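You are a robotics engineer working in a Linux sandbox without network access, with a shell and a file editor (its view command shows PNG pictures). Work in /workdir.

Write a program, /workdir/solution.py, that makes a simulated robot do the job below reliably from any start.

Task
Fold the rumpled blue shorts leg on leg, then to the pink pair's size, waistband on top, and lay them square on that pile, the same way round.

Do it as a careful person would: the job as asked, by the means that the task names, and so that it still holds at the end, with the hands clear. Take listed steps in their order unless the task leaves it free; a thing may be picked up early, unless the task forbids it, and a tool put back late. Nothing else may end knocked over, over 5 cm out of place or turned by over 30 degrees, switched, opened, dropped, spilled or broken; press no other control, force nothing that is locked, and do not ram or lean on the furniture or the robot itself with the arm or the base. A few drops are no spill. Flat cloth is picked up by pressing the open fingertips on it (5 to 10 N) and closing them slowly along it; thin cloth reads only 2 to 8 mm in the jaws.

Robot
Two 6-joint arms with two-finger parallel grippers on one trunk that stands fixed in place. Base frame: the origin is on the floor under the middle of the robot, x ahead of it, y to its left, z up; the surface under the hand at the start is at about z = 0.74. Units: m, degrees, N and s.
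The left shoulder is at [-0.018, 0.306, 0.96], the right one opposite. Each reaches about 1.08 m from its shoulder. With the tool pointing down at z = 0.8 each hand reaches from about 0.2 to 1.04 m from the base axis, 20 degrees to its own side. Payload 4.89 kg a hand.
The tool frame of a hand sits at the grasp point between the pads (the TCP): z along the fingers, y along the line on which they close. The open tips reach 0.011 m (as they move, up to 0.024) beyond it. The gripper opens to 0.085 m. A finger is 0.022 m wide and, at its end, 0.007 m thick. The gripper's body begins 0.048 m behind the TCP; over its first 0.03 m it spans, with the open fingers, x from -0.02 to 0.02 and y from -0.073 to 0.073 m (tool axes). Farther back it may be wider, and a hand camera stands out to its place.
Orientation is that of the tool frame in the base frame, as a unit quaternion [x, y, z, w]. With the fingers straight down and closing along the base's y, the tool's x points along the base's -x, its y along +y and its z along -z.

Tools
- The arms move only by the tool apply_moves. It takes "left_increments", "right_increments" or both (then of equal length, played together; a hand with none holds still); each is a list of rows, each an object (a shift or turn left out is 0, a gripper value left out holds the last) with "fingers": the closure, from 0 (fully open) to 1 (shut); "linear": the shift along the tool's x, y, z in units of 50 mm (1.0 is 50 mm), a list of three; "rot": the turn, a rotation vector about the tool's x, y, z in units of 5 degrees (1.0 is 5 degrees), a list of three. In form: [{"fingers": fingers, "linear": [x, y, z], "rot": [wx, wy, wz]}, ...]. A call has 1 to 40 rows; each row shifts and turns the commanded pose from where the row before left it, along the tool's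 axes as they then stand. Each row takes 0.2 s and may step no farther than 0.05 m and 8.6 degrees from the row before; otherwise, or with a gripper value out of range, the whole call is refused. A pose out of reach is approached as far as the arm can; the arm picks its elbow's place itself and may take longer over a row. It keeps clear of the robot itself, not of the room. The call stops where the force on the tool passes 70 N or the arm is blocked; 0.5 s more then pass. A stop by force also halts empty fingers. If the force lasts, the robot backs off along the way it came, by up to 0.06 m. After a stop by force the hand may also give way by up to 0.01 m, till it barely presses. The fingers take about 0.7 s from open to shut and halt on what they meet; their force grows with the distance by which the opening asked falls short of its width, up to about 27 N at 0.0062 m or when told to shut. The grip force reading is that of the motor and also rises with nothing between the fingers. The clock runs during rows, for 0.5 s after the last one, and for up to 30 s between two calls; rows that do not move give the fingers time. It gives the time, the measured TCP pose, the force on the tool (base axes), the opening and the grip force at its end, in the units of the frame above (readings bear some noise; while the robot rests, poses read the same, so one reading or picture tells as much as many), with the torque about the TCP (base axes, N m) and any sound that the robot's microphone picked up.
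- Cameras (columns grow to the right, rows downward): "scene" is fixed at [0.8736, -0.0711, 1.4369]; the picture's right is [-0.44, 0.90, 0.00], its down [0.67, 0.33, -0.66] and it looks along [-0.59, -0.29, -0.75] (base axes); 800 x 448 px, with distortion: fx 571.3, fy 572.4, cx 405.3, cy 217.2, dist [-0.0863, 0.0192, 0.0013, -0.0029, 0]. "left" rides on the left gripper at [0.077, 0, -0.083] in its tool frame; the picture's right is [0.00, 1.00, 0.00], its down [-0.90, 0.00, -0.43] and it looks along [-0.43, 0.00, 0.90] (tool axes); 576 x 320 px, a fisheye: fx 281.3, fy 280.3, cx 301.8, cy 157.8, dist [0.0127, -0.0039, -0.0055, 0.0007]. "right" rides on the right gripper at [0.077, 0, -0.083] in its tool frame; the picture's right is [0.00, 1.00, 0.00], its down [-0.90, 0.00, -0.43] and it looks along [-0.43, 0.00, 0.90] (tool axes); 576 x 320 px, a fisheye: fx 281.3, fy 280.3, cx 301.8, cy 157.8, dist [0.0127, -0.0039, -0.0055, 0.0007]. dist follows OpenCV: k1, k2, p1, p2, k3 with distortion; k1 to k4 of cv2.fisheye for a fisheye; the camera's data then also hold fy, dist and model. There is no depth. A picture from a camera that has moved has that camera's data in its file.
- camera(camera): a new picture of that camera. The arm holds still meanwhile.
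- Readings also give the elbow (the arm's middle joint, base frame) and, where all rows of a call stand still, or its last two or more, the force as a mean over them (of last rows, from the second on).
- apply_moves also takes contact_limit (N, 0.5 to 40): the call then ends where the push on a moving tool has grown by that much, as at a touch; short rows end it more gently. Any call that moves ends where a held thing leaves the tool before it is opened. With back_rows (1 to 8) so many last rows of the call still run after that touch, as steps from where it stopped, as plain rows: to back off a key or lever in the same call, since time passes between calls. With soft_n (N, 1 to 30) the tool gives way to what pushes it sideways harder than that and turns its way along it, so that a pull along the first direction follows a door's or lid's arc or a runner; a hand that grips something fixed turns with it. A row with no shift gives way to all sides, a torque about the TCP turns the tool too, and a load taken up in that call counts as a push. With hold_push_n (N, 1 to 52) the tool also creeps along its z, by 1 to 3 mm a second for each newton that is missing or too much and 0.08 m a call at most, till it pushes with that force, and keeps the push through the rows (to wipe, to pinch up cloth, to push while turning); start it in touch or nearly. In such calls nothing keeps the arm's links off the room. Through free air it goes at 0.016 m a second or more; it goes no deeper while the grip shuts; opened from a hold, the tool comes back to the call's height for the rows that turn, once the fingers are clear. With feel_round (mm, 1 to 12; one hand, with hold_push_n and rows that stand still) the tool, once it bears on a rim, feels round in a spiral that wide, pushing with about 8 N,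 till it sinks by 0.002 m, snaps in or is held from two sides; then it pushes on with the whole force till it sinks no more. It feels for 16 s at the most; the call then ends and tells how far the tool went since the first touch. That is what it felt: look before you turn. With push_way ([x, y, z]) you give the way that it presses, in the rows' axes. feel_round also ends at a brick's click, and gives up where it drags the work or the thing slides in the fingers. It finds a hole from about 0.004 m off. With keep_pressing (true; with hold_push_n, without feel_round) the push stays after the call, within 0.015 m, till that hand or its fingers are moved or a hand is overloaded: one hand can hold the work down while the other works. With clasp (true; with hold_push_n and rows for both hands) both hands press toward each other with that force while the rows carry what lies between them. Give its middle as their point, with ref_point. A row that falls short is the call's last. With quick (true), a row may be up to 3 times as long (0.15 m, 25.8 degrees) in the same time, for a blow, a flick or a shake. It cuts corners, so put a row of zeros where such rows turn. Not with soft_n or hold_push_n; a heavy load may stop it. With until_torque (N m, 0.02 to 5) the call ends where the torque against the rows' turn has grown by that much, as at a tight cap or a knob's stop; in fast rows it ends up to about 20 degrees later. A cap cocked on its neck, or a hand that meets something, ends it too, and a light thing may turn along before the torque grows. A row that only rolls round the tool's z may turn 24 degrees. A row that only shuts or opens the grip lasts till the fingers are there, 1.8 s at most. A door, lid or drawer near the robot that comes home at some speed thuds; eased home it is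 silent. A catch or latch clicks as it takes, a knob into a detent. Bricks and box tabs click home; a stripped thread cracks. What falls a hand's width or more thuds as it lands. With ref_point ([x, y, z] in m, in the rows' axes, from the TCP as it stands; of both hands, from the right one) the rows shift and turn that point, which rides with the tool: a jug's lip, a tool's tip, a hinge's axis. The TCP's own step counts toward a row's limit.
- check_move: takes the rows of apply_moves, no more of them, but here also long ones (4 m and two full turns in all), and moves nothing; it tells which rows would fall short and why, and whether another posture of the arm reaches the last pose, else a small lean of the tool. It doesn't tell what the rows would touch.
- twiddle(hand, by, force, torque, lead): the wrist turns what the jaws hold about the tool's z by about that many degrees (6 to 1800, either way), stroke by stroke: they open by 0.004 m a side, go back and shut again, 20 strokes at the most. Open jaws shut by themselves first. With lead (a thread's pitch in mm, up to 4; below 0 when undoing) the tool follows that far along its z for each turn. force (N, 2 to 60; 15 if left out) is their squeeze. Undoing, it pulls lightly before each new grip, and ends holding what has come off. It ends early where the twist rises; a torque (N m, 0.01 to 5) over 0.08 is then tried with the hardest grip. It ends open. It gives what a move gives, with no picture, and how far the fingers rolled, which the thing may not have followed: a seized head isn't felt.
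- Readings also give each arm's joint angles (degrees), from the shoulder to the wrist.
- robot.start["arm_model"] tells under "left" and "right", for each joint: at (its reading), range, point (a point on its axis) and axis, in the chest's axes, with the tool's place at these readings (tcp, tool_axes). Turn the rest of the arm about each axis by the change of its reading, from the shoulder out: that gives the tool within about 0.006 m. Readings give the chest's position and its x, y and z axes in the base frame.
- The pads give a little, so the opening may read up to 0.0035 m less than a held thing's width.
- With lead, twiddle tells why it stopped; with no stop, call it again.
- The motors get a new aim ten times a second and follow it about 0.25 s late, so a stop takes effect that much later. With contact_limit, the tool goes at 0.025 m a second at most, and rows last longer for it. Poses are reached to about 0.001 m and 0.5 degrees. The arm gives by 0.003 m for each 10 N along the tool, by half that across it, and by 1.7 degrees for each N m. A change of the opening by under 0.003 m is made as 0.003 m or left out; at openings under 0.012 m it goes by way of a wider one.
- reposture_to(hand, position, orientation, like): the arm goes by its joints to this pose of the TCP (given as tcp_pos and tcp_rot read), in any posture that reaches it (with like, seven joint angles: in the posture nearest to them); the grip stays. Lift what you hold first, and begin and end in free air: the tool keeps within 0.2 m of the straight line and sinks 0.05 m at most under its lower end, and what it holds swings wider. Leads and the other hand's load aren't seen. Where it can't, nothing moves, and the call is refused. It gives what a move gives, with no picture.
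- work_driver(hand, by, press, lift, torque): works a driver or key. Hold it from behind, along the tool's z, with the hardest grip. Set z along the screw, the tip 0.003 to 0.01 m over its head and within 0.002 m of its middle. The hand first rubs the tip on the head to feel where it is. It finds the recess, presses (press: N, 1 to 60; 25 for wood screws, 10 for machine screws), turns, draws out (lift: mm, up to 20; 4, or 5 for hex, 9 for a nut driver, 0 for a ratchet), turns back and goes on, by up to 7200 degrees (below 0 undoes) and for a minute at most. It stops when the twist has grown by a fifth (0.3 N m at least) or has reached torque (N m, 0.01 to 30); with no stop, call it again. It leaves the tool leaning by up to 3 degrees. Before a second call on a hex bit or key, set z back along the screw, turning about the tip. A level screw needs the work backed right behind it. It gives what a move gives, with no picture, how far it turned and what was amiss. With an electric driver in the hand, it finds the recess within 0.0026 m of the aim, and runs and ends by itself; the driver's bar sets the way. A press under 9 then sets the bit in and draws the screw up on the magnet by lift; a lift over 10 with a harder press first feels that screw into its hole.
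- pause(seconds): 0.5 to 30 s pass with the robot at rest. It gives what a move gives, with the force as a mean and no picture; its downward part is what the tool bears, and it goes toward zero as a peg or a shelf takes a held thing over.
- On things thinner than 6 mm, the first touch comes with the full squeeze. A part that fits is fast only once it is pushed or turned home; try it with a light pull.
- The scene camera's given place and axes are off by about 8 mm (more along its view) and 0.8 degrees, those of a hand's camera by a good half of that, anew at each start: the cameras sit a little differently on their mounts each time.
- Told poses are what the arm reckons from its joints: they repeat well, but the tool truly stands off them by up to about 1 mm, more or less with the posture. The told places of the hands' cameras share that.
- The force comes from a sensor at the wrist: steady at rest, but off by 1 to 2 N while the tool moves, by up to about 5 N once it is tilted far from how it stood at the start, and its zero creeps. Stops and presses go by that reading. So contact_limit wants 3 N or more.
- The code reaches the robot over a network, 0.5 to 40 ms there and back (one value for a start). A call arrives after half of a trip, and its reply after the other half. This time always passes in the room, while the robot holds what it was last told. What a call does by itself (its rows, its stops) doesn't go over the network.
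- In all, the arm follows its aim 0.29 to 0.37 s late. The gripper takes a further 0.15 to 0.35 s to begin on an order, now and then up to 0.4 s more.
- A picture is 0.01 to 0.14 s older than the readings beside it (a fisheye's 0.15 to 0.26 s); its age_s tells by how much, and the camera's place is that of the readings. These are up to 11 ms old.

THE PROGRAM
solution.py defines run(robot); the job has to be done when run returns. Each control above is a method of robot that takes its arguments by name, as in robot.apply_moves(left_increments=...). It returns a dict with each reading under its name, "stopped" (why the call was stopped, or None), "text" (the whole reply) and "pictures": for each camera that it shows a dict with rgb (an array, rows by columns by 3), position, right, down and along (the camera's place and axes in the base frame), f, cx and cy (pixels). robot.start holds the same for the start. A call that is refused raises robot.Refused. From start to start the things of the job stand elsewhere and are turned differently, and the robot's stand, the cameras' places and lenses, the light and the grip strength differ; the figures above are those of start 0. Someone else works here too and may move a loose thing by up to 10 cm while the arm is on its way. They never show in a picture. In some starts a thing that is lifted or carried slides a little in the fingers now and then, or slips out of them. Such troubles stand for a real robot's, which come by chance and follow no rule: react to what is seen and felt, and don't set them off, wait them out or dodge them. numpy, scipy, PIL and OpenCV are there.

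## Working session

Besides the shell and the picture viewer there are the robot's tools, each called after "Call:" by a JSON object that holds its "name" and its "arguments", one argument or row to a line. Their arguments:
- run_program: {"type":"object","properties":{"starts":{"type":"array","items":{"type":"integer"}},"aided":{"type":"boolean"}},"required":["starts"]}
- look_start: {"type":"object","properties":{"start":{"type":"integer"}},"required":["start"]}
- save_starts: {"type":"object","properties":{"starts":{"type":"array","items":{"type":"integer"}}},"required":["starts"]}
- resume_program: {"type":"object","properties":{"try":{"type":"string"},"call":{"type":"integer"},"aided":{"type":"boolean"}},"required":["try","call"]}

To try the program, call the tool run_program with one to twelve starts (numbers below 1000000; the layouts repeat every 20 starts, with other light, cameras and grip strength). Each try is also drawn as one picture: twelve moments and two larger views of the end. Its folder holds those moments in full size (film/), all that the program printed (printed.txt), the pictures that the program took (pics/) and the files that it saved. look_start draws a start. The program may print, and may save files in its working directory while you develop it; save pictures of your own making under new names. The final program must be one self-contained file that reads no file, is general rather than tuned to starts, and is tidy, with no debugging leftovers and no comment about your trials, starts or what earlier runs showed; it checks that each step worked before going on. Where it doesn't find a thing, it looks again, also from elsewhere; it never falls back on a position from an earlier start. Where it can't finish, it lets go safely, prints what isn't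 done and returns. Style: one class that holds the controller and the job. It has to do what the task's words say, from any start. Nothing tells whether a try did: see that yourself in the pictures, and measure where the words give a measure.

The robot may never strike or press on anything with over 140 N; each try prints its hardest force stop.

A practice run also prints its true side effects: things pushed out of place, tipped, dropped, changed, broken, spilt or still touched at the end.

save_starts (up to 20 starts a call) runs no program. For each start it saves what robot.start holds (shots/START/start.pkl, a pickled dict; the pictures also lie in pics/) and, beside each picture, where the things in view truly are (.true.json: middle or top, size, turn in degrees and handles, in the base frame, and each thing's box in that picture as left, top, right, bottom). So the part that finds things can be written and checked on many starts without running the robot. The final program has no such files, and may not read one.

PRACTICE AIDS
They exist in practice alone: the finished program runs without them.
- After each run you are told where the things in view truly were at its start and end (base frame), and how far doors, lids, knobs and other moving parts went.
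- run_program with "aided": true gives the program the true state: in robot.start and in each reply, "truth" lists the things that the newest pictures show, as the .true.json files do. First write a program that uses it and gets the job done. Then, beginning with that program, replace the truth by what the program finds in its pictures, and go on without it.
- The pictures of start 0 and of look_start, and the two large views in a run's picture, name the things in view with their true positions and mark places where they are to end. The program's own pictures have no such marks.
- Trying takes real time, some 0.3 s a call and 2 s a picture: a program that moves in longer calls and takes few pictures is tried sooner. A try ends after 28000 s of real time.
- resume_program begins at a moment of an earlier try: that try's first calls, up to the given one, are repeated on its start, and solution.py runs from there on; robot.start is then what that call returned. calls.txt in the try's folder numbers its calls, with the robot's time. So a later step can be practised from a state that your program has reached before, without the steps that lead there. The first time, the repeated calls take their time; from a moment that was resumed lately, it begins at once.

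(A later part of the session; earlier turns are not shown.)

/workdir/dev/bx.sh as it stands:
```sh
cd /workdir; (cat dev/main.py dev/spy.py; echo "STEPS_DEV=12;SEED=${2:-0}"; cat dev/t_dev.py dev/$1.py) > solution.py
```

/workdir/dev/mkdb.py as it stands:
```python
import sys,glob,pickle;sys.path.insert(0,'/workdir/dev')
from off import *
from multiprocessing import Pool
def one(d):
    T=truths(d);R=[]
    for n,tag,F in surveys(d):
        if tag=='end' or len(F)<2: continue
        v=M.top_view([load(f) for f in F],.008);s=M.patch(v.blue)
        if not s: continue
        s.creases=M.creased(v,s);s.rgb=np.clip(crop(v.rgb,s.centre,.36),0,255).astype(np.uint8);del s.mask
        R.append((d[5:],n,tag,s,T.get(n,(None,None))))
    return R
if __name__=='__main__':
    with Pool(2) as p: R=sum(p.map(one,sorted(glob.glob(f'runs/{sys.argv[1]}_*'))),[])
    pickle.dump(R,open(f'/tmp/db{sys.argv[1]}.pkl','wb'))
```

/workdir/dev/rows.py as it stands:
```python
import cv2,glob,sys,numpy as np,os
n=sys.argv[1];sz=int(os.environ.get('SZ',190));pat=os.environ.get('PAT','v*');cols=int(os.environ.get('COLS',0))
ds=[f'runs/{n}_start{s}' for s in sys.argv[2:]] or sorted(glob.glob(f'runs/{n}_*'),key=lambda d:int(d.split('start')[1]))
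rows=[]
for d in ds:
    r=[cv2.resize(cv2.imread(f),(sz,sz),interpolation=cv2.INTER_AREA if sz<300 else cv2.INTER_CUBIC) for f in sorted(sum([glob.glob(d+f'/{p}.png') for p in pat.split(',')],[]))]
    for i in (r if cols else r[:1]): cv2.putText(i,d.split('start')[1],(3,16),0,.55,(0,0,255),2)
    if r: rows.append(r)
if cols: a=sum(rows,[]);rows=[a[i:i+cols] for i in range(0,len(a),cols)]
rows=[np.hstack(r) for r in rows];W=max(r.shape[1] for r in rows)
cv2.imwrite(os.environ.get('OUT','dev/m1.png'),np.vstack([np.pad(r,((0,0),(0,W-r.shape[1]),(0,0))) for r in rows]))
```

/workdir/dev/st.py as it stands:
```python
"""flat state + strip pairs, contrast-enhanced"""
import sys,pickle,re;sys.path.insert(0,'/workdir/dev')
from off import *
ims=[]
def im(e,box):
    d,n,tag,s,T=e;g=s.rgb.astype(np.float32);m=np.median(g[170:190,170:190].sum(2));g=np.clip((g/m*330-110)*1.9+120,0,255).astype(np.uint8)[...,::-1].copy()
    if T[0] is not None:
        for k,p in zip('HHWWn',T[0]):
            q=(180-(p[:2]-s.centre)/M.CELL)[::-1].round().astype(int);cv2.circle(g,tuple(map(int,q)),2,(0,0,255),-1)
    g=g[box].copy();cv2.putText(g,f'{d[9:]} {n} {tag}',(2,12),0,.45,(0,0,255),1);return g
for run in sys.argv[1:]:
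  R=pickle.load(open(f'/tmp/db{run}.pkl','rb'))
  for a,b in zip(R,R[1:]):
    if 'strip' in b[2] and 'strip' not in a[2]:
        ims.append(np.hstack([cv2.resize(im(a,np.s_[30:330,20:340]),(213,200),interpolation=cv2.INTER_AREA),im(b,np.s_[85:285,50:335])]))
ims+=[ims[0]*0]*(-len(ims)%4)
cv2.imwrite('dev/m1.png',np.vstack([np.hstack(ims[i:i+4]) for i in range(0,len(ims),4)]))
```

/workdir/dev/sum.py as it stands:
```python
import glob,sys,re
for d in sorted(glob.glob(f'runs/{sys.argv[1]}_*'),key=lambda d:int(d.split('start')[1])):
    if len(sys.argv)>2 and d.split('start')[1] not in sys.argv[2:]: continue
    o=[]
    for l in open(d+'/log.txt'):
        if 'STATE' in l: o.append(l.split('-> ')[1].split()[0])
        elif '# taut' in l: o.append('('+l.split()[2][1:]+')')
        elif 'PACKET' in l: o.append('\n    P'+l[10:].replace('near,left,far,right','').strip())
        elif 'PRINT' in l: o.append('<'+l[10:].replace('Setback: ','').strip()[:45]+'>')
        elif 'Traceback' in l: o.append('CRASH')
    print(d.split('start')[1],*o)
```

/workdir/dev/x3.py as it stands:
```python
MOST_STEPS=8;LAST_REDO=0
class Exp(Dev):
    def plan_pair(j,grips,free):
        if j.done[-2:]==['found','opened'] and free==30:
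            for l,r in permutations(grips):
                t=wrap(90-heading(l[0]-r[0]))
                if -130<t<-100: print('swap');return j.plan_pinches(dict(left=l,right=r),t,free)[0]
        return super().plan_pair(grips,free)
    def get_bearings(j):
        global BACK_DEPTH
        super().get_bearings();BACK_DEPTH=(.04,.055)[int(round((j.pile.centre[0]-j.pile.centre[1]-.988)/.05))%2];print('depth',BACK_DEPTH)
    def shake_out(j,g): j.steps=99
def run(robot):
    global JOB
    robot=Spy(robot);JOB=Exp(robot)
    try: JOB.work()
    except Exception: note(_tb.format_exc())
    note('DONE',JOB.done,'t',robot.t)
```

```bash
cd /workdir && sed -i 's|int(round((j.pile.centre\[0\]-j.pile.centre\[1\]-.988)/.05))%2|int(round((j.pile.centre[0]-.422)/.05))%2|' dev/x3.py && grep -n BACK_DEPTH dev/x3.py && sh dev/bx.sh x3
```

```text
10:        global BACK_DEPTH
11:        super().get_bearings();BACK_DEPTH=(.04,.055)[int(round((j.pile.centre[0]-.422)/.05))%2];print('depth',BACK_DEPTH)
```

Call:
{"name": "run_program", "arguments": {
  "starts": [41,54,56,43,40,58,42,53,59,49,51,45],
  "aided": true
}}

```text
start 41: the program ran to its end; ended at 133 s after 70 calls; force stops 0; side effects: none; picture: runs/036_start41/film.png
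truly, at the start (base frame, m): blue shorts middle [0.495, -0.09, 0.762], its own corners (two of the hem, then the upper outer ends) [[0.492, -0.109, 0.741], [0.53, -0.002, 0.741], [0.416, -0.102, 0.778], [0.584, -0.036, 0.741]], the middle of its top edge [0.53, -0.036, 0.741], 28% lying open; folded pink shorts middle [0.422, -0.566, 0.764], turned -89.0 degrees; folded grey shorts middle [0.404, -0.58, 0.748], turned -91.0 degrees; orange miniature middle [0.533, 0.307, 0.768], turned -95.0 degrees; white miniature middle [0.469, 0.307, 0.768], turned -84.0 degrees; teal miniature middle [0.405, 0.307, 0.768], turned -86.0 degrees; blue miniature middle [0.533, 0.371, 0.768], turned -87.0 degrees; red miniature middle [0.469, 0.371, 0.768], turned -89.0 degrees
truly, at the end (base frame, m): blue shorts middle [0.63, -0.067, 0.747], its own corners (two of the hem, then the upper outer ends) [[0.446, 0.128, 0.756], [0.454, 0.147, 0.742], [0.618, -0.308, 0.746], [0.607, -0.28, 0.766]], the middle of its top edge [0.774, -0.282, 0.769], 47% lying open; white miniature middle [0.469, 0.307, 0.768], turned -84.0 degrees; orange miniature middle [0.533, 0.307, 0.768], turned -95.0 degrees; teal miniature middle [0.405, 0.307, 0.768], turned -86.0 degrees

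start 54: the program ran to its end; ended at 186 s after 86 calls; force stops 0; side effects: none; picture: runs/036_start54/film.png
truly, at the start (base frame, m): blue shorts middle [0.497, -0.174, 0.762], its own corners (two of the hem, then the upper outer ends) [[0.489, -0.192, 0.741], [0.556, -0.1, 0.741], [0.418, -0.164, 0.778], [0.598, -0.148, 0.741]], the middle of its top edge [0.546, -0.132, 0.741], 28% lying open; orange miniature middle [0.533, 0.257, 0.768], turned -95.0 degrees; white miniature middle [0.469, 0.257, 0.768], turned -84.0 degrees; folded pink shorts middle [0.422, -0.616, 0.764], turned -89.0 degrees; teal miniature middle [0.405, 0.257, 0.768], turned -86.0 degrees; blue miniature middle [0.533, 0.321, 0.768], turned -87.0 degrees; red miniature middle [0.469, 0.321, 0.768], turned -89.0 degrees; folded grey shorts middle [0.404, -0.63, 0.748], turned -91.0 degrees; purple miniature middle [0.405, 0.321, 0.768], turned -91.0 degrees; green miniature middle [0.533, 0.385, 0.768], turned -92.0 degrees; pink miniature middle [0.469, 0.385, 0.768], turned -94.0 degrees; ribboned lid middle [0.302, 0.32, 0.769], turned 0.0 degrees; yellow miniature middle [0.405, 0.385, 0.768], turned -96.0 degrees
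truly, at the end (base frame, m): blue shorts middle [0.405, -0.595, 0.783], its own corners (two of the hem, then the upper outer ends) [[0.435, -0.74, 0.78], [0.465, -0.765, 0.782], [0.561, -0.636, 0.777], [0.551, -0.63, 0.803]], the middle of its top edge [0.548, -0.456, 0.794], 30% lying open; folded pink shorts middle [0.422, -0.616, 0.764], turned -89.0 degrees; red miniature middle [0.469, 0.321, 0.768], turned -89.0 degrees; folded grey shorts middle [0.404, -0.63, 0.748], turned -91.0 degrees; pink miniature middle [0.469, 0.385, 0.768], turned -94.0 degrees; purple miniature middle [0.405, 0.321, 0.768], turned -91.0 degrees; yellow miniature middle [0.405, 0.385, 0.768], turned -96.0 degrees; blue miniature middle [0.533, 0.321, 0.768], turned -87.0 degrees; green miniature middle [0.533, 0.385, 0.768], turned -92.0 degrees; white miniature middle [0.469, 0.257, 0.768], turned -84.0 degrees; teal miniature middle [0.405, 0.257, 0.768], turned -86.0 degrees; ribboned lid middle [0.302, 0.32, 0.769], turned 0.0 degrees; orange miniature middle [0.533, 0.257, 0.768], turned -95.0 degrees

start 56: the program ran to its end; ended at 255 s after 126 calls; force stops 0; side effects: none; picture: runs/036_start56/film.png
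truly, at the start (base frame, m): blue shorts middle [0.469, -0.177, 0.762], its own corners (two of the hem, then the upper outer ends) [[0.468, -0.197, 0.741], [0.495, -0.086, 0.741], [0.392, -0.198, 0.778], [0.552, -0.115, 0.741]], the middle of its top edge [0.498, -0.12, 0.741], 28% lying open; folded pink shorts middle [0.422, -0.666, 0.764], turned -89.0 degrees; folded grey shorts middle [0.404, -0.681, 0.748], turned -91.0 degrees; white miniature middle [0.469, 0.207, 0.768], turned -84.0 degrees; orange miniature middle [0.533, 0.207, 0.768], turned -95.0 degrees; teal miniature middle [0.405, 0.207, 0.768], turned -86.0 degrees; red miniature middle [0.469, 0.271, 0.768], turned -89.0 degrees; blue miniature middle [0.533, 0.271, 0.768], turned -87.0 degrees; purple miniature middle [0.405, 0.271, 0.768], turned -91.0 degrees
truly, at the end (base frame, m): blue shorts middle [0.405, -0.649, 0.783], its own corners (two of the hem, then the upper outer ends) [[0.448, -0.782, 0.774], [0.476, -0.814, 0.784], [0.555, -0.684, 0.794], [0.54, -0.694, 0.795]], the middle of its top edge [0.548, -0.521, 0.804], 30% lying open; folded pink shorts middle [0.421, -0.665, 0.764], turned -90.0 degrees; folded grey shorts middle [0.404, -0.665, 0.748], turned -91.0 degrees; red miniature middle [0.469, 0.271, 0.768], turned -89.0 degrees; pink miniature middle [0.469, 0.335, 0.768], turned -94.0 degrees; purple miniature middle [0.405, 0.271, 0.768], turned -91.0 degrees; yellow miniature middle [0.405, 0.335, 0.768], turned -96.0 degrees; blue miniature middle [0.533, 0.271, 0.768], turned -87.0 degrees; green miniature middle [0.533, 0.335, 0.768], turned -92.0 degrees; white miniature middle [0.469, 0.207, 0.768], turned -84.0 degrees; teal miniature middle [0.405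, 0.207, 0.768], turned -86.0 degrees; ribboned lid middle [0.302, 0.27, 0.769], turned 0.0 degrees; orange miniature middle [0.533, 0.207, 0.768], turned -95.0 degrees

start 43: the program ran to its end; ended at 302 s after 128 calls; force stops 0; side effects: none; picture: runs/036_start43/film.png
truly, at the start (base frame, m): blue shorts middle [0.509, -0.177, 0.762], its own corners (two of the hem, then the upper outer ends) [[0.503, -0.196, 0.741], [0.553, -0.094, 0.741], [0.429, -0.18, 0.778], [0.603, -0.134, 0.741]], the middle of its top edge [0.549, -0.127, 0.741], 28% lying open; folded pink shorts middle [0.522, -0.666, 0.764], turned -89.0 degrees; folded grey shorts middle [0.504, -0.681, 0.748], turned -91.0 degrees; white miniature middle [0.569, 0.207, 0.768], turned -84.0 degrees; teal miniature middle [0.505, 0.207, 0.768], turned -86.0 degrees; orange miniature middle [0.633, 0.207, 0.768], turned -95.0 degrees; red miniature middle [0.569, 0.271, 0.768], turned -89.0 degrees; purple miniature middle [0.505, 0.271, 0.768], turned -91.0 degrees; blue miniature middle [0.633, 0.271, 0.768], turned -87.0 degrees; ribboned lid middle [0.402, 0.27, 0.769], turned 0.0 degrees; pink miniature middle [0.569, 0.335, 0.768], turned -94.0 degrees; yellow miniature middle [0.505, 0.335, 0.768], turned -96.0 degrees; green miniature middle [0.633, 0.335, 0.768], turned -92.0 degrees
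truly, at the end (base frame, m): blue shorts middle [0.732, -0.164, 0.748], its own corners (two of the hem, then the upper outer ends) [[0.556, 0.037, 0.752], [0.568, 0.048, 0.741], [0.717, -0.406, 0.744], [0.703, -0.355, 0.757]], the middle of its top edge [0.871, -0.379, 0.77], 47% lying open; orange miniature middle [0.633, 0.207, 0.768], turned -95.0 degrees; white miniature middle [0.569, 0.207, 0.768], turned -84.0 degrees

start 40: the program ran to its end; ended at 309 s after 139 calls; force stops 0; side effects: none; picture: runs/036_start40/film.png
truly, at the start (base frame, m): blue shorts middle [0.58, -0.301, 0.762], its own corners (two of the hem, then the upper outer ends) [[0.577, -0.32, 0.741], [0.613, -0.212, 0.741], [0.501, -0.314, 0.778], [0.668, -0.245, 0.741]], the middle of its top edge [0.614, -0.246, 0.741], 28% lying open; folded pink shorts middle [0.522, -0.766, 0.764], turned -89.0 degrees; folded grey shorts middle [0.504, -0.78, 0.748], turned -91.0 degrees; teal miniature middle [0.505, 0.107, 0.768], turned -86.0 degrees; ribboned lid middle [0.402, 0.17, 0.769], turned 0.0 degrees; white miniature middle [0.569, 0.107, 0.768], turned -84.0 degrees; purple miniature middle [0.505, 0.171, 0.768], turned -91.0 degrees; red miniature middle [0.569, 0.171, 0.768], turned -89.0 degrees; orange miniature middle [0.633, 0.107, 0.768], turned -95.0 degrees
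truly, at the end (base frame, m): blue shorts middle [0.731, -0.272, 0.75], its own corners (two of the hem, then the upper outer ends) [[0.573, -0.044, 0.742], [0.601, -0.059, 0.744], [0.721, -0.509, 0.742], [0.699, -0.452, 0.764]], the middle of its top edge [0.871, -0.468, 0.772], 46% lying open; orange miniature middle [0.633, 0.107, 0.768], turned -95.0 degrees; white miniature middle [0.569, 0.107, 0.768], turned -84.0 degrees

start 58: the program ran to its end; ended at 262 s after 134 calls; force stops 0; side effects: none; picture: runs/036_start58/film.png
truly, at the start (base frame, m): blue shorts middle [0.738, 0.023, 0.762], its own corners (two of the hem, then the upper outer ends) [[0.735, 0.004, 0.741], [0.773, 0.111, 0.741], [0.659, 0.011, 0.778], [0.827, 0.077, 0.741]], the middle of its top edge [0.773, 0.077, 0.741], 28% lying open; folded pink shorts middle [0.722, -0.466, 0.764], turned -89.0 degrees; folded grey shorts middle [0.704, -0.481, 0.748], turned -91.0 degrees; teal miniature middle [0.705, 0.407, 0.768], turned -86.0 degrees; ribboned lid middle [0.602, 0.47, 0.769], turned 0.0 degrees; white miniature middle [0.769, 0.407, 0.768], turned -84.0 degrees; purple miniature middle [0.705, 0.471, 0.768], turned -91.0 degrees; red miniature middle [0.769, 0.471, 0.768], turned -89.0 degrees; orange miniature middle [0.833, 0.407, 0.768], turned -95.0 degrees
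truly, at the end (base frame, m): blue shorts middle [0.723, -0.005, 0.752], its own corners (two of the hem, then the upper outer ends) [[0.537, 0.24, 0.747], [0.544, -0.203, 0.763], [0.915, -0.163, 0.749], [0.889, 0.154, 0.742]], the middle of its top edge [0.925, -0.016, 0.741], 56% lying open; white miniature middle [0.769, 0.407, 0.768], turned -84.0 degrees; orange miniature middle [0.833, 0.407, 0.768], turned -95.0 degrees; teal miniature middle [0.705, 0.407, 0.768], turned -86.0 degrees

start 42: the program ran to its end; ended at 141 s after 74 calls; force stops 0; side effects: none; picture: runs/036_start42/film.png
truly, at the start (base frame, m): blue shorts middle [0.498, -0.071, 0.762], its own corners (two of the hem, then the upper outer ends) [[0.49, -0.089, 0.741], [0.55, 0.008, 0.741], [0.418, -0.067, 0.778], [0.595, -0.037, 0.741]], the middle of its top edge [0.542, -0.026, 0.741], 28% lying open; white miniature middle [0.519, 0.307, 0.768], turned -84.0 degrees; orange miniature middle [0.583, 0.307, 0.768], turned -95.0 degrees; teal miniature middle [0.455, 0.307, 0.768], turned -86.0 degrees; folded pink shorts middle [0.472, -0.566, 0.764], turned -89.0 degrees; red miniature middle [0.519, 0.371, 0.768], turned -89.0 degrees; blue miniature middle [0.583, 0.371, 0.768], turned -87.0 degrees; folded grey shorts middle [0.454, -0.58, 0.748], turned -91.0 degrees; purple miniature middle [0.455, 0.371, 0.768], turned -91.0 degrees; ribboned lid middle [0.352, 0.37, 0.769], turned 0.0 degrees; pink miniature middle [0.519, 0.435, 0.768], turned -94.0 degrees; green miniature middle [0.583, 0.435, 0.768], turned -92.0 degrees; yellow miniature middle [0.455, 0.435, 0.768], turned -96.0 degrees
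truly, at the end (base frame, m): blue shorts middle [0.682, -0.083, 0.747], its own corners (two of the hem, then the upper outer ends) [[0.496, 0.1, 0.759], [0.51, 0.136, 0.742], [0.661, -0.322, 0.746], [0.652, -0.288, 0.761]], the middle of its top edge [0.827, -0.299, 0.764], 48% lying open; white miniature middle [0.519, 0.307, 0.768], turned -84.0 degrees; orange miniature middle [0.583, 0.307, 0.768], turned -95.0 degrees; teal miniature middle [0.455, 0.307, 0.768], turned -86.0 degrees

start 53: the program ran to its end; ended at 293 s after 139 calls; force stops 0; side effects: none; picture: runs/036_start53/film.png
truly, at the start (base frame, m): blue shorts middle [0.526, 0.079, 0.762], its own corners (two of the hem, then the upper outer ends) [[0.52, 0.06, 0.741], [0.573, 0.16, 0.741], [0.446, 0.079, 0.778], [0.622, 0.118, 0.741]], the middle of its top edge [0.568, 0.127, 0.741], 28% lying open; orange miniature middle [0.583, 0.457, 0.768], turned -95.0 degrees; white miniature middle [0.519, 0.457, 0.768], turned -84.0 degrees; folded pink shorts middle [0.472, -0.416, 0.764], turned -89.0 degrees; blue miniature middle [0.583, 0.521, 0.768], turned -87.0 degrees; folded grey shorts middle [0.454, -0.431, 0.748], turned -91.0 degrees; red miniature middle [0.519, 0.521, 0.768], turned -89.0 degrees; teal miniature middle [0.455, 0.457, 0.768], turned -86.0 degrees; green miniature middle [0.583, 0.585, 0.768], turned -92.0 degrees; purple miniature middle [0.455, 0.521, 0.768], turned -91.0 degrees; pink miniature middle [0.519, 0.585, 0.768], turned -94.0 degrees; yellow miniature middle [0.455, 0.585, 0.768], turned -96.0 degrees
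truly, at the end (base frame, m): blue shorts middle [0.685, 0.069, 0.748], its own corners (two of the hem, then the upper outer ends) [[0.545, 0.294, 0.742], [0.574, 0.273, 0.742], [0.673, -0.168, 0.741], [0.638, -0.14, 0.766]], the middle of its top edge [0.81, -0.138, 0.766], 48% lying open; orange miniature middle [0.583, 0.457, 0.768], turned -95.0 degrees

start 59: the program ran to its end; ended at 148 s after 74 calls; force stops 0; side effects: none; picture: runs/036_start59/film.png
truly, at the start (base frame, m): blue shorts middle [0.498, -0.163, 0.762], its own corners (two of the hem, then the upper outer ends) [[0.497, -0.183, 0.741], [0.522, -0.072, 0.741], [0.421, -0.185, 0.778], [0.58, -0.1, 0.741]], the middle of its top edge [0.526, -0.106, 0.741], 28% lying open; folded pink shorts middle [0.472, -0.666, 0.764], turned -89.0 degrees; folded grey shorts middle [0.454, -0.68, 0.748], turned -91.0 degrees; teal miniature middle [0.455, 0.207, 0.768], turned -86.0 degrees; white miniature middle [0.519, 0.207, 0.768], turned -84.0 degrees; orange miniature middle [0.583, 0.207, 0.768], turned -95.0 degrees
truly, at the end (base frame, m): blue shorts middle [0.681, -0.175, 0.748], its own corners (two of the hem, then the upper outer ends) [[0.497, 0.01, 0.759], [0.504, 0.041, 0.742], [0.667, -0.413, 0.747], [0.652, -0.385, 0.762]], the middle of its top edge [0.83, -0.389, 0.765], 47% lying open; white miniature middle [0.519, 0.207, 0.768], turned -84.0 degrees; orange miniature middle [0.583, 0.207, 0.768], turned -95.0 degrees; teal miniature middle [0.455, 0.207, 0.768], turned -86.0 degrees

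start 49: the program ran to its end; ended at 219 s after 100 calls; force stops 0; side effects: none; picture: runs/036_start49/film.png
truly, at the start (base frame, m): blue shorts middle [0.622, 0.051, 0.762], its own corners (two of the hem, then the upper outer ends) [[0.622, 0.031, 0.741], [0.645, 0.142, 0.741], [0.546, 0.028, 0.778], [0.703, 0.115, 0.741]], the middle of its top edge [0.649, 0.108, 0.741], 28% lying open; white miniature middle [0.619, 0.457, 0.768], turned -84.0 degrees; orange miniature middle [0.683, 0.457, 0.768], turned -95.0 degrees; teal miniature middle [0.555, 0.457, 0.768], turned -86.0 degrees; folded pink shorts middle [0.572, -0.416, 0.764], turned -89.0 degrees; folded grey shorts middle [0.554, -0.431, 0.748], turned -91.0 degrees; red miniature middle [0.619, 0.521, 0.768], turned -89.0 degrees; blue miniature middle [0.683, 0.521, 0.768], turned -87.0 degrees; purple miniature middle [0.555, 0.521, 0.768], turned -91.0 degrees; ribboned lid middle [0.452, 0.52, 0.769], turned 0.0 degrees; pink miniature middle [0.619, 0.585, 0.768], turned -94.0 degrees; green miniature middle [0.683, 0.585, 0.768], turned -92.0 degrees; yellow miniature middle [0.555, 0.585, 0.768], turned -96.0 degrees
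truly, at the end (base frame, m): blue shorts middle [0.565, -0.409, 0.784], its own corners (two of the hem, then the upper outer ends) [[0.587, -0.547, 0.775], [0.625, -0.578, 0.77], [0.716, -0.455, 0.765], [0.685, -0.451, 0.81]], the middle of its top edge [0.689, -0.264, 0.786], 30% lying open; folded pink shorts middle [0.572, -0.416, 0.764], turned -89.0 degrees; ribboned lid middle [0.452, 0.52, 0.769], turned 0.0 degrees; folded grey shorts middle [0.554, -0.431, 0.748], turned -91.0 degrees; purple miniature middle [0.555, 0.521, 0.768], turned -91.0 degrees; yellow miniature middle [0.555, 0.585, 0.768], turned -96.0 degrees; teal miniature middle [0.555, 0.457, 0.768], turned -86.0 degrees; red miniature middle [0.619, 0.521, 0.768], turned -89.0 degrees; pink miniature middle [0.619, 0.585, 0.768], turned -94.0 degrees; white miniature middle [0.619, 0.457, 0.768], turned -84.0 degrees

start 51: the program ran to its end; ended at 307 s after 136 calls; force stops 0; side effects: none; picture: runs/036_start51/film.png
truly, at the start (base frame, m): blue shorts middle [0.576, -0.175, 0.762], its own corners (two of the hem, then the upper outer ends) [[0.568, -0.193, 0.741], [0.632, -0.099, 0.741], [0.497, -0.167, 0.778], [0.676, -0.146, 0.741]], the middle of its top edge [0.624, -0.132, 0.741], 28% lying open; folded pink shorts middle [0.572, -0.666, 0.764], turned -89.0 degrees; folded grey shorts middle [0.554, -0.68, 0.748], turned -91.0 degrees; teal miniature middle [0.555, 0.207, 0.768], turned -86.0 degrees; white miniature middle [0.619, 0.207, 0.768], turned -84.0 degrees; ribboned lid middle [0.452, 0.27, 0.769], turned 0.0 degrees
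truly, at the end (base frame, m): blue shorts middle [0.786, -0.172, 0.748], its own corners (two of the hem, then the upper outer ends) [[0.632, 0.07, 0.745], [0.607, 0.027, 0.741], [0.779, -0.356, 0.741], [0.762, -0.369, 0.761]], the middle of its top edge [0.912, -0.389, 0.765], 48% lying open; orange miniature middle [0.683, 0.207, 0.768], turned -95.0 degrees

start 45: the program ran to its end; ended at 218 s after 110 calls; force stops 0; side effects: none; picture: runs/036_start45/film.png
truly, at the start (base frame, m): blue shorts middle [0.63, -0.298, 0.762], its own corners (two of the hem, then the upper outer ends) [[0.623, -0.317, 0.741], [0.678, -0.217, 0.741], [0.55, -0.298, 0.778], [0.726, -0.259, 0.741]], the middle of its top edge [0.672, -0.25, 0.741], 28% lying open; teal miniature middle [0.555, 0.157, 0.768], turned -86.0 degrees; white miniature middle [0.619, 0.157, 0.768], turned -84.0 degrees; orange miniature middle [0.683, 0.157, 0.768], turned -95.0 degrees; purple miniature middle [0.555, 0.221, 0.768], turned -91.0 degrees; folded pink shorts middle [0.572, -0.716, 0.764], turned -89.0 degrees; red miniature middle [0.619, 0.221, 0.768], turned -89.0 degrees; ribboned lid middle [0.452, 0.22, 0.769], turned 0.0 degrees; folded grey shorts middle [0.554, -0.731, 0.748], turned -91.0 degrees; blue miniature middle [0.683, 0.221, 0.768], turned -87.0 degrees; yellow miniature middle [0.555, 0.285, 0.768], turned -96.0 degrees; pink miniature middle [0.619, 0.285, 0.768], turned -94.0 degrees; green miniature middle [0.683, 0.285, 0.768], turned -92.0 degrees
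truly, at the end (base frame, m): blue shorts middle [0.791, -0.241, 0.747], its own corners (two of the hem, then the upper outer ends) [[0.623, -0.038, 0.763], [0.629, -0.033, 0.742], [0.775, -0.477, 0.746], [0.755, -0.454, 0.759]], the middle of its top edge [0.942, -0.454, 0.758], 47% lying open; folded pink shorts middle [0.571, -0.713, 0.764], turned -89.0 degrees; folded grey shorts middle [0.556, -0.71, 0.748], turned -90.0 degrees; ribboned lid middle [0.452, 0.22, 0.769], turned 0.0 degrees; yellow miniature middle [0.555, 0.285, 0.768], turned -96.0 degrees; purple miniature middle [0.555, 0.221, 0.768], turned -91.0 degrees; pink miniature middle [0.619, 0.285, 0.768], turned -94.0 degrees; teal miniature middle [0.555, 0.157, 0.768], turned -86.0 degrees; red miniature middle [0.619, 0.221, 0.768], turned -89.0 degrees
```

```bash
cd /workdir; python3 dev/sum.py 036; python3 dev/mkdb.py 036; python3 dev/st.py 036; python3 dev/sp.py 036; python3 dev/pk.py 036
```

```text
40 <depth 0.04> heap (.319) waist <swap> (.323) waist (.321) waist (.318) heap (.639) waist (.315) flat <Not done: the blue shorts do not lie neatly f>
41 <depth 0.04> heap (.298) waist <swap> (.330) flat badstrip heap <Not done: the blue shorts do not lie neatly f>
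42 <depth 0.055> heap (.307) waist <swap> (.339) flat badstrip heap <Not done: the blue shorts do not lie neatly f>
43 <depth 0.04> heap (.311) waist <swap> (.340) waist (.433) waist (.551) waist (.334) waist (.335) flat <Not done: the blue shorts do not lie neatly f>
45 <depth 0.055> heap (.319) waist <swap> (.323) flat strip strip <a hand fell short of its goal> strip <a hand fell short of its goal> strip <a hand fell short of its goal> strip <Not done: the blue shorts do not lie neatly f>
49 <depth 0.055> heap (.309) waist <swap> (.489) waist (.324) flat strip 
    P0.87  [ 6. -8.  6. 20.] size [0.278 0.314] apart 0.0083 creases 22 t 219.4 <Not done: the blue shorts do not lie neatly f>
51 <depth 0.055> heap (.318) waist <swap> (.293) waist (.317) waist (.316) waist (.634) waist (.322) flat <Not done: the blue shorts do not lie neatly f>
53 <depth 0.055> heap (.307) waist <swap> (.295) waist (.309) waist (.317) waist (.654) waist (.328) flat <Not done: the blue shorts do not lie neatly f>
54 <depth 0.04> heap (.330) waist <swap> (.334) flat strip 
    P0.46  [8. 6. 0. 6.] size [0.276 0.314] apart 0.0056 creases 21 t 185.6 <Done: the blue shorts lie neatly folded on th>
56 <depth 0.04> heap (.325) waist <swap> (.338) waist (.323) flat strip strip 
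    P0.52  [2. 2. 6. 2.] size [0.274 0.306] apart 0.0030 creases 25 t 242.4 
    P0.59  [ 5. -1.  5.  5.] size [0.276 0.306] apart 0.0043 creases 26 t 254.6 <Done: the blue shorts lie neatly folded on th>
58 <depth 0.04> heap (.310) waist <swap> <stopped in row 13 (right hand): the held thin> heap (.591) heap (.524) heap (.576) heap (.573) heap <Not done: the blue shorts do not lie neatly f>
59 <depth 0.055> heap (.314) waist <swap> (.340) flat badstrip heap <Not done: the blue shorts do not lie neatly f>
036 41  66 bad 0.221 c  2 [168 254 460 478 112] 424 519 | fold w 265 n -8 H 293 hem 206
036 42  70 bad 0.224 c 16 [171 255 457 476 114] 905 1255 | fold w 276 n 2 H 297 hem 203
036 45  66 str 0.220 c 15 [167 243 460 465 114] 48 219 | fold w 274 n -13 H 295 hem 207
036 45  81 str            [169 241 464 459 111] 93 264 | fold w 276 n -5 H 295 hem 204
036 45  89 str            [171 241 462 459 111] 100 277 | fold w 275 n -7 H 295 hem 204
036 45  97 str            [169 241 464 459 111] 91 261 | fold w 276 n -5 H 295 hem 204
036 45 105 str            [169 241 464 459 111] 85 254 | fold w 275 n -5 H 295 hem 204
036 49  83 str 0.214 c 29 [183 246 432 472 109] 273 524 | fold w 262 n -18 H 285 hem 201 0.87 [ 6. -8.  6. 20.] [0.278 0.314]
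036 54  70 str 0.223 c 16 [169 248 458 477 113] 350 425 | fold w 267 n -7 H 291 hem 207 0.46 [8. 6. 0. 6.] [0.276 0.314]
036 56  90 str 0.223 c  7 [170 249 457 468 114] 144 144 | fold w 269 n -12 H 293 hem 205
036 56 105 str            [167 246 459 469 114] 140 140 | fold w 269 n -10 H 293 hem 206 0.52 [2. 2. 6. 2.] [0.274 0.306]
036 59  70 bad 0.225 c 21 [170 250 461 480 113] 1082 1438 | fold w 268 n -2 H 292 hem 205
                  left near/mid/far | far left/mid/right | near l/m/r | right near/mid/far | hem | ripple | top  WW  HH
036_49    100 0.87 -10 -22  -8 |   0   4   6 |  -8  -8  -0 | -18   6  20 | -62 | 0.018 | 0.818 [31. -4.] [-38.  31.]
036_54     86 0.46  -4  -2   6 | -10  -8  -4 |  -2  -4   2 |  -4  -0   6 | -86 | 0.011 | 0.809 [10. -6.] [-30.  25.]
036_56    119 0.52  -4  -6   0 |   0   4   6 |  -4  -0  -0 |  -0  -2   2 | -70 | 0.017 | 0.809 [16. 10.] [-28.  31.]
```

View /workdir/dev/m1.png

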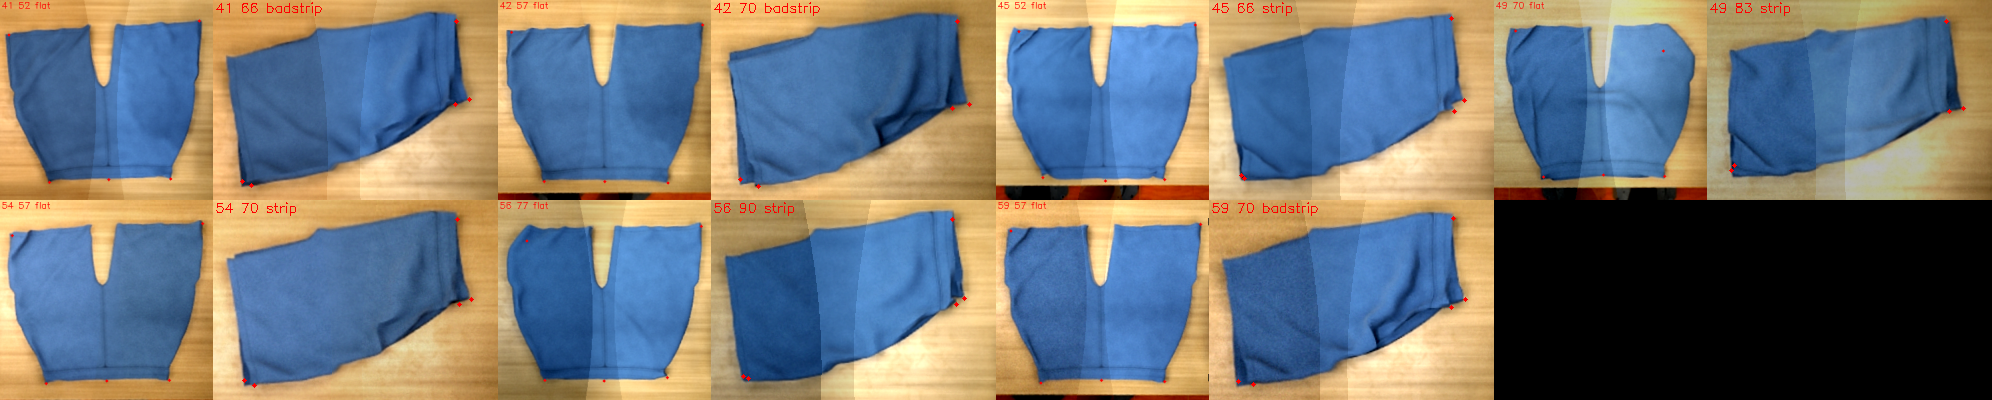

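```bash
cd /workdir; grep -v '^    T' runs/036_start45/log.txt | sed -n '/^\[78/,/^\[90/p' | cut -c1-420; SZ=250 COLS=7 python3 dev/rows.py 036 40 43 51 53 58 49
```

```text
[78 t=165 r=1113] left=7 right=7 quick=True | l [0.644, 0.03, 1.18] F[0.0, 0.3, 0.1] w85.1 g0 | r [0.645, -0.436, 1.18] F[-0.3, 0.4, -0.7] w85.1 g0
[79 t=166 r=1114] seconds=0.5
[80] camera camera=left
[81] camera camera=right
  # STATE leg on leg -> strip t 166 area 0.111 creases 11 [116, 96, 112, 108] None None
[82 t=171 r=1121] left=12 right=12 quick=True | l [0.877, -0.197, 0.865] F[0.0, -0.2, 0.2] w65.4 g0 | r [0.663, -0.211, 0.864] F[1.1, 0.1, -0.7] w65.4 g0
[83 t=172 r=1122] left=5 right=5 | l [0.876, -0.197, 0.822] F[-0.3, -0.3, 1.0] w65.4 g0 | r [0.664, -0.21, 0.794] F[0.8, 0.4, -0.3] w65.4 g0 !!left hand out of reach, approached as far as the arm can: row 2 (row 2: joint 3 at its end (1 is at the shoulder); short by 0.03 m and 5.0 degrees)
  # PRINT Setback: a hand fell short of its goal
[84 t=174 r=1124] left=1 right=1 | l [0.876, -0.197, 0.822] F[0.5, -0.2, 0.8] w51.3 g0 | r [0.664, -0.21, 0.794] F[1.2, 0.3, -0.4] w51.3 g0
[85 t=176 r=1125] left=3 right=3 | l [0.875, -0.194, 0.921] F[0.2, -0.2, 0.4] w51.3 g0 | r [0.664, -0.21, 0.894] F[1.0, 0.7, -0.7] w51.3 g0
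[86 t=179 r=1128] left=12 right=12 quick=True | l [0.642, 0.03, 1.177] F[0.4, 0.3, 0.1] w85.1 g0 | r [0.644, -0.437, 1.18] F[-0.3, 0.3, -0.7] w85.1 g0
[87 t=180 r=1128] seconds=0.5
[88] camera camera=left
[89] camera camera=right
  # STATE leg on leg -> strip t 180 area 0.111 creases 11 [120, 98, 114, 108] None None
[90 t=184 r=1135] left=12 right=12 quick=True | l [0.876, -0.196, 0.862] F[0.3, -0.3, 0.4] w65.4 g0 | r [0.664, -0.211, 0.863] F[1.0, 0.1, -1.0] w65.4 g0
```

View /workdir/dev/m1.png

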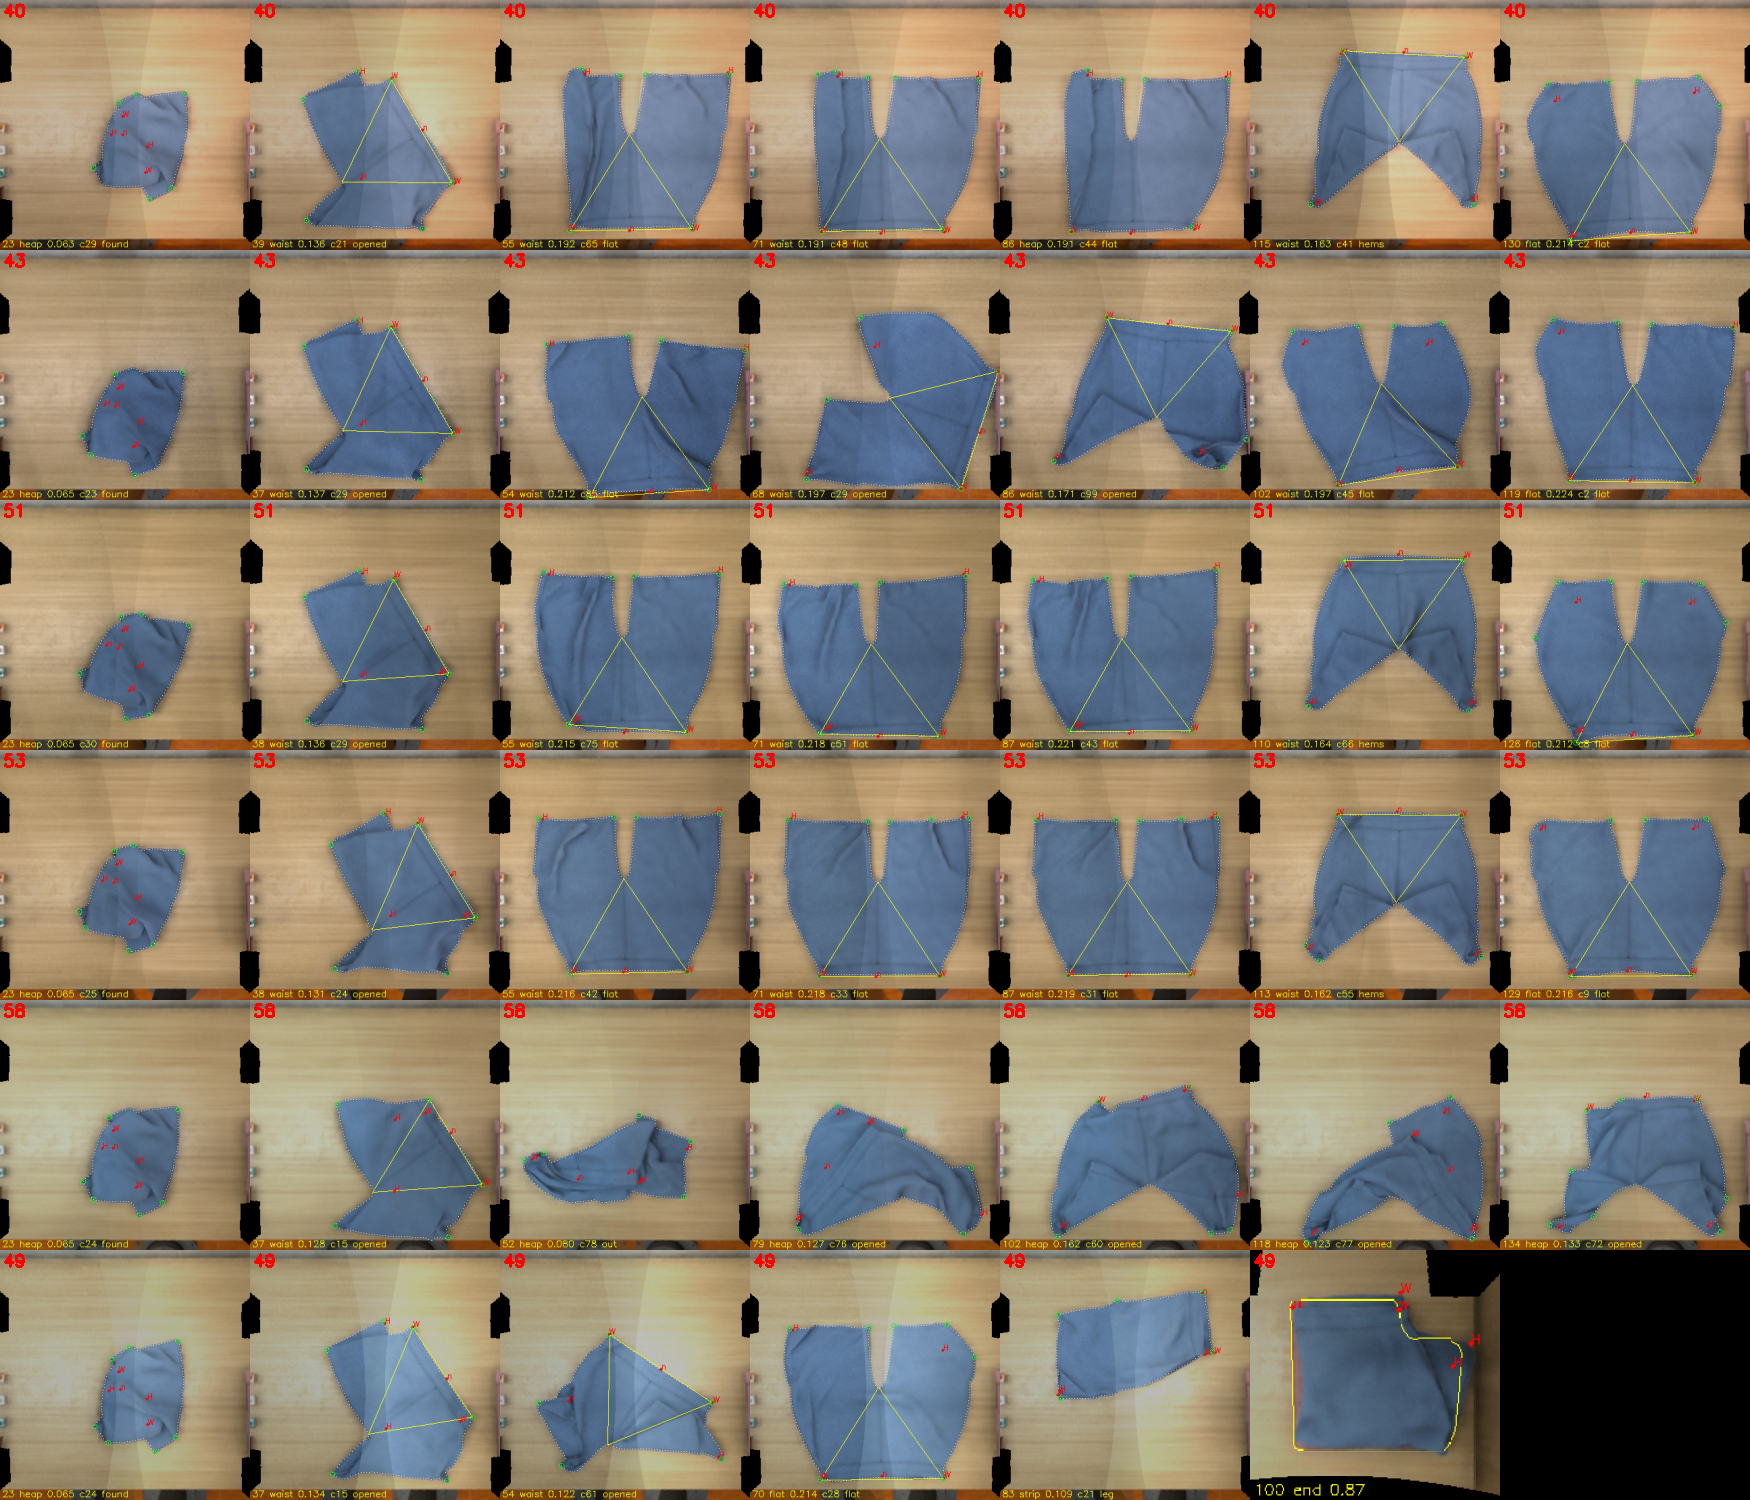

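```bash
cd /workdir && SZ=250 COLS=7 python3 dev/rows.py 035 118; grep -v '^    T' runs/036_start58/log.txt | sed -n '/^\[38/,/^\[50/p;/^\[72/,/^\[77/p' | cut -c1-330
```

```text
[38 t=61 r=393] left=16 right=16 quick=True | l [0.665, -0.25, 0.865] F[-1.3, 0.8, 2.3] w39.9 g0 | r [0.891, -0.122, 0.867] F[-0.5, 0.6, -0.4] w39.9 g0
[39 t=62 r=404] left=5 right=5 | l [0.667, -0.253, 0.768] F[-1.0, 0.8, 3.0] w39.9 g0 | r [0.891, -0.122, 0.767] F[-0.9, 1.0, 0.6] w39.9 g0
[40 t=64 r=419] left=4 right=4 hold_push_n=7 | l [0.667, -0.253, 0.768] F[-1.5, 0.7, 5.9] w40.5 g0 | r [0.892, -0.122, 0.766] F[-1.7, 0.1, 7.2] w40.5 g1
[41 t=74 r=564] left=15 right=15 | l [0.666, -0.252, 0.787] F[-0.6, 1.5, 1.8] w4.8 g20 | r [0.892, -0.122, 0.783] F[-1.3, -0.2, 0.0] w2.0 g21
[42 t=77 r=611] left=28 right=28 | l [0.63, -0.096, 1.058] F[-0.2, 0.1, -0.8] w4.8 g21 | r [0.862, -0.133, 1.057] F[-0.2, -0.2, -0.3] w0.0 g17 !!stopped in row 13 (right hand): the held thing left the tool; the commanded pose is now the measured one
  # PRINT Setback: stopped in row 13 (right hand): the held thing left the tool; the commanded pose is now the measured one
[43 t=79 r=627] right=1 | r [0.862, -0.133, 1.057] F[-0.8, 0.8, 0.4] w85.2 g0
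[44 t=82 r=648] right=7 quick=True | r [0.449, -0.376, 1.163] F[-1.1, 0.0, -0.7] w85.2 g0
[45 t=85 r=679] left=12 | l [0.748, -0.109, 1.396] F[-0.1, 0.2, -2.6] w4.8 g20
[46 t=90 r=749] left=25 | l [0.762, 0.304, 0.802] F[-0.5, -0.5, -0.2] w4.8 g21
[47 t=92 r=766] left=1 | l [0.762, 0.304, 0.802] F[-0.4, 0.0, 0.1] w44.9 g0
[48 t=93 r=779] left=3 | l [0.763, 0.304, 0.902] F[-0.2, 0.4, -0.4] w44.9 g0
[49 t=96 r=786] left=10 right=10 quick=True | l [0.791, 0.275, 1.18] F[0.0, 0.2, -1.1] w84.8 g0 | r [0.792, -0.191, 1.181] F[-1.5, 0.5, 0.1] w85.2 g0
[50 t=97 r=787] seconds=0.5
[72 t=128 r=998] left=1 right=1 | l [0.666, 0.231, 1.293] F[0.0, -1.6, -1.3] w6.8 g15 | r [0.666, -0.361, 1.293] F[-0.9, 2.9, -1.3] w2.4 g21
[73 t=133 r=1032] left=16 right=16 quick=True | l [0.536, 0.228, 0.777] F[1.0, -0.2, 4.2] w3.6 g21 | r [0.534, -0.228, 0.776] F[-0.4, 1.0, 0.4] w2.4 g21
[74 t=136 r=1050] left=1 right=1 | l [0.536, 0.227, 0.778] F[0.4, 0.3, -0.3] w45.6 g0 | r [0.535, -0.229, 0.776] F[-0.4, 0.8, 0.9] w45.2 g0
[75 t=137 r=1057] left=3 right=3 | l [0.537, 0.227, 0.876] F[-0.3, 0.9, -0.2] w45.6 g0 | r [0.535, -0.228, 0.876] F[-0.5, 0.1, -0.3] w45.2 g0
  # taut 0.591
[76 t=140 r=1064] left=12 right=12 quick=True | l [0.791, 0.277, 1.18] F[0.4, 0.1, -1.1] w85.2 g0 | r [0.792, -0.189, 1.179] F[-1.0, 1.0, -0.4] w85.2 g0
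[77 t=141 r=1065] seconds=0.5
```

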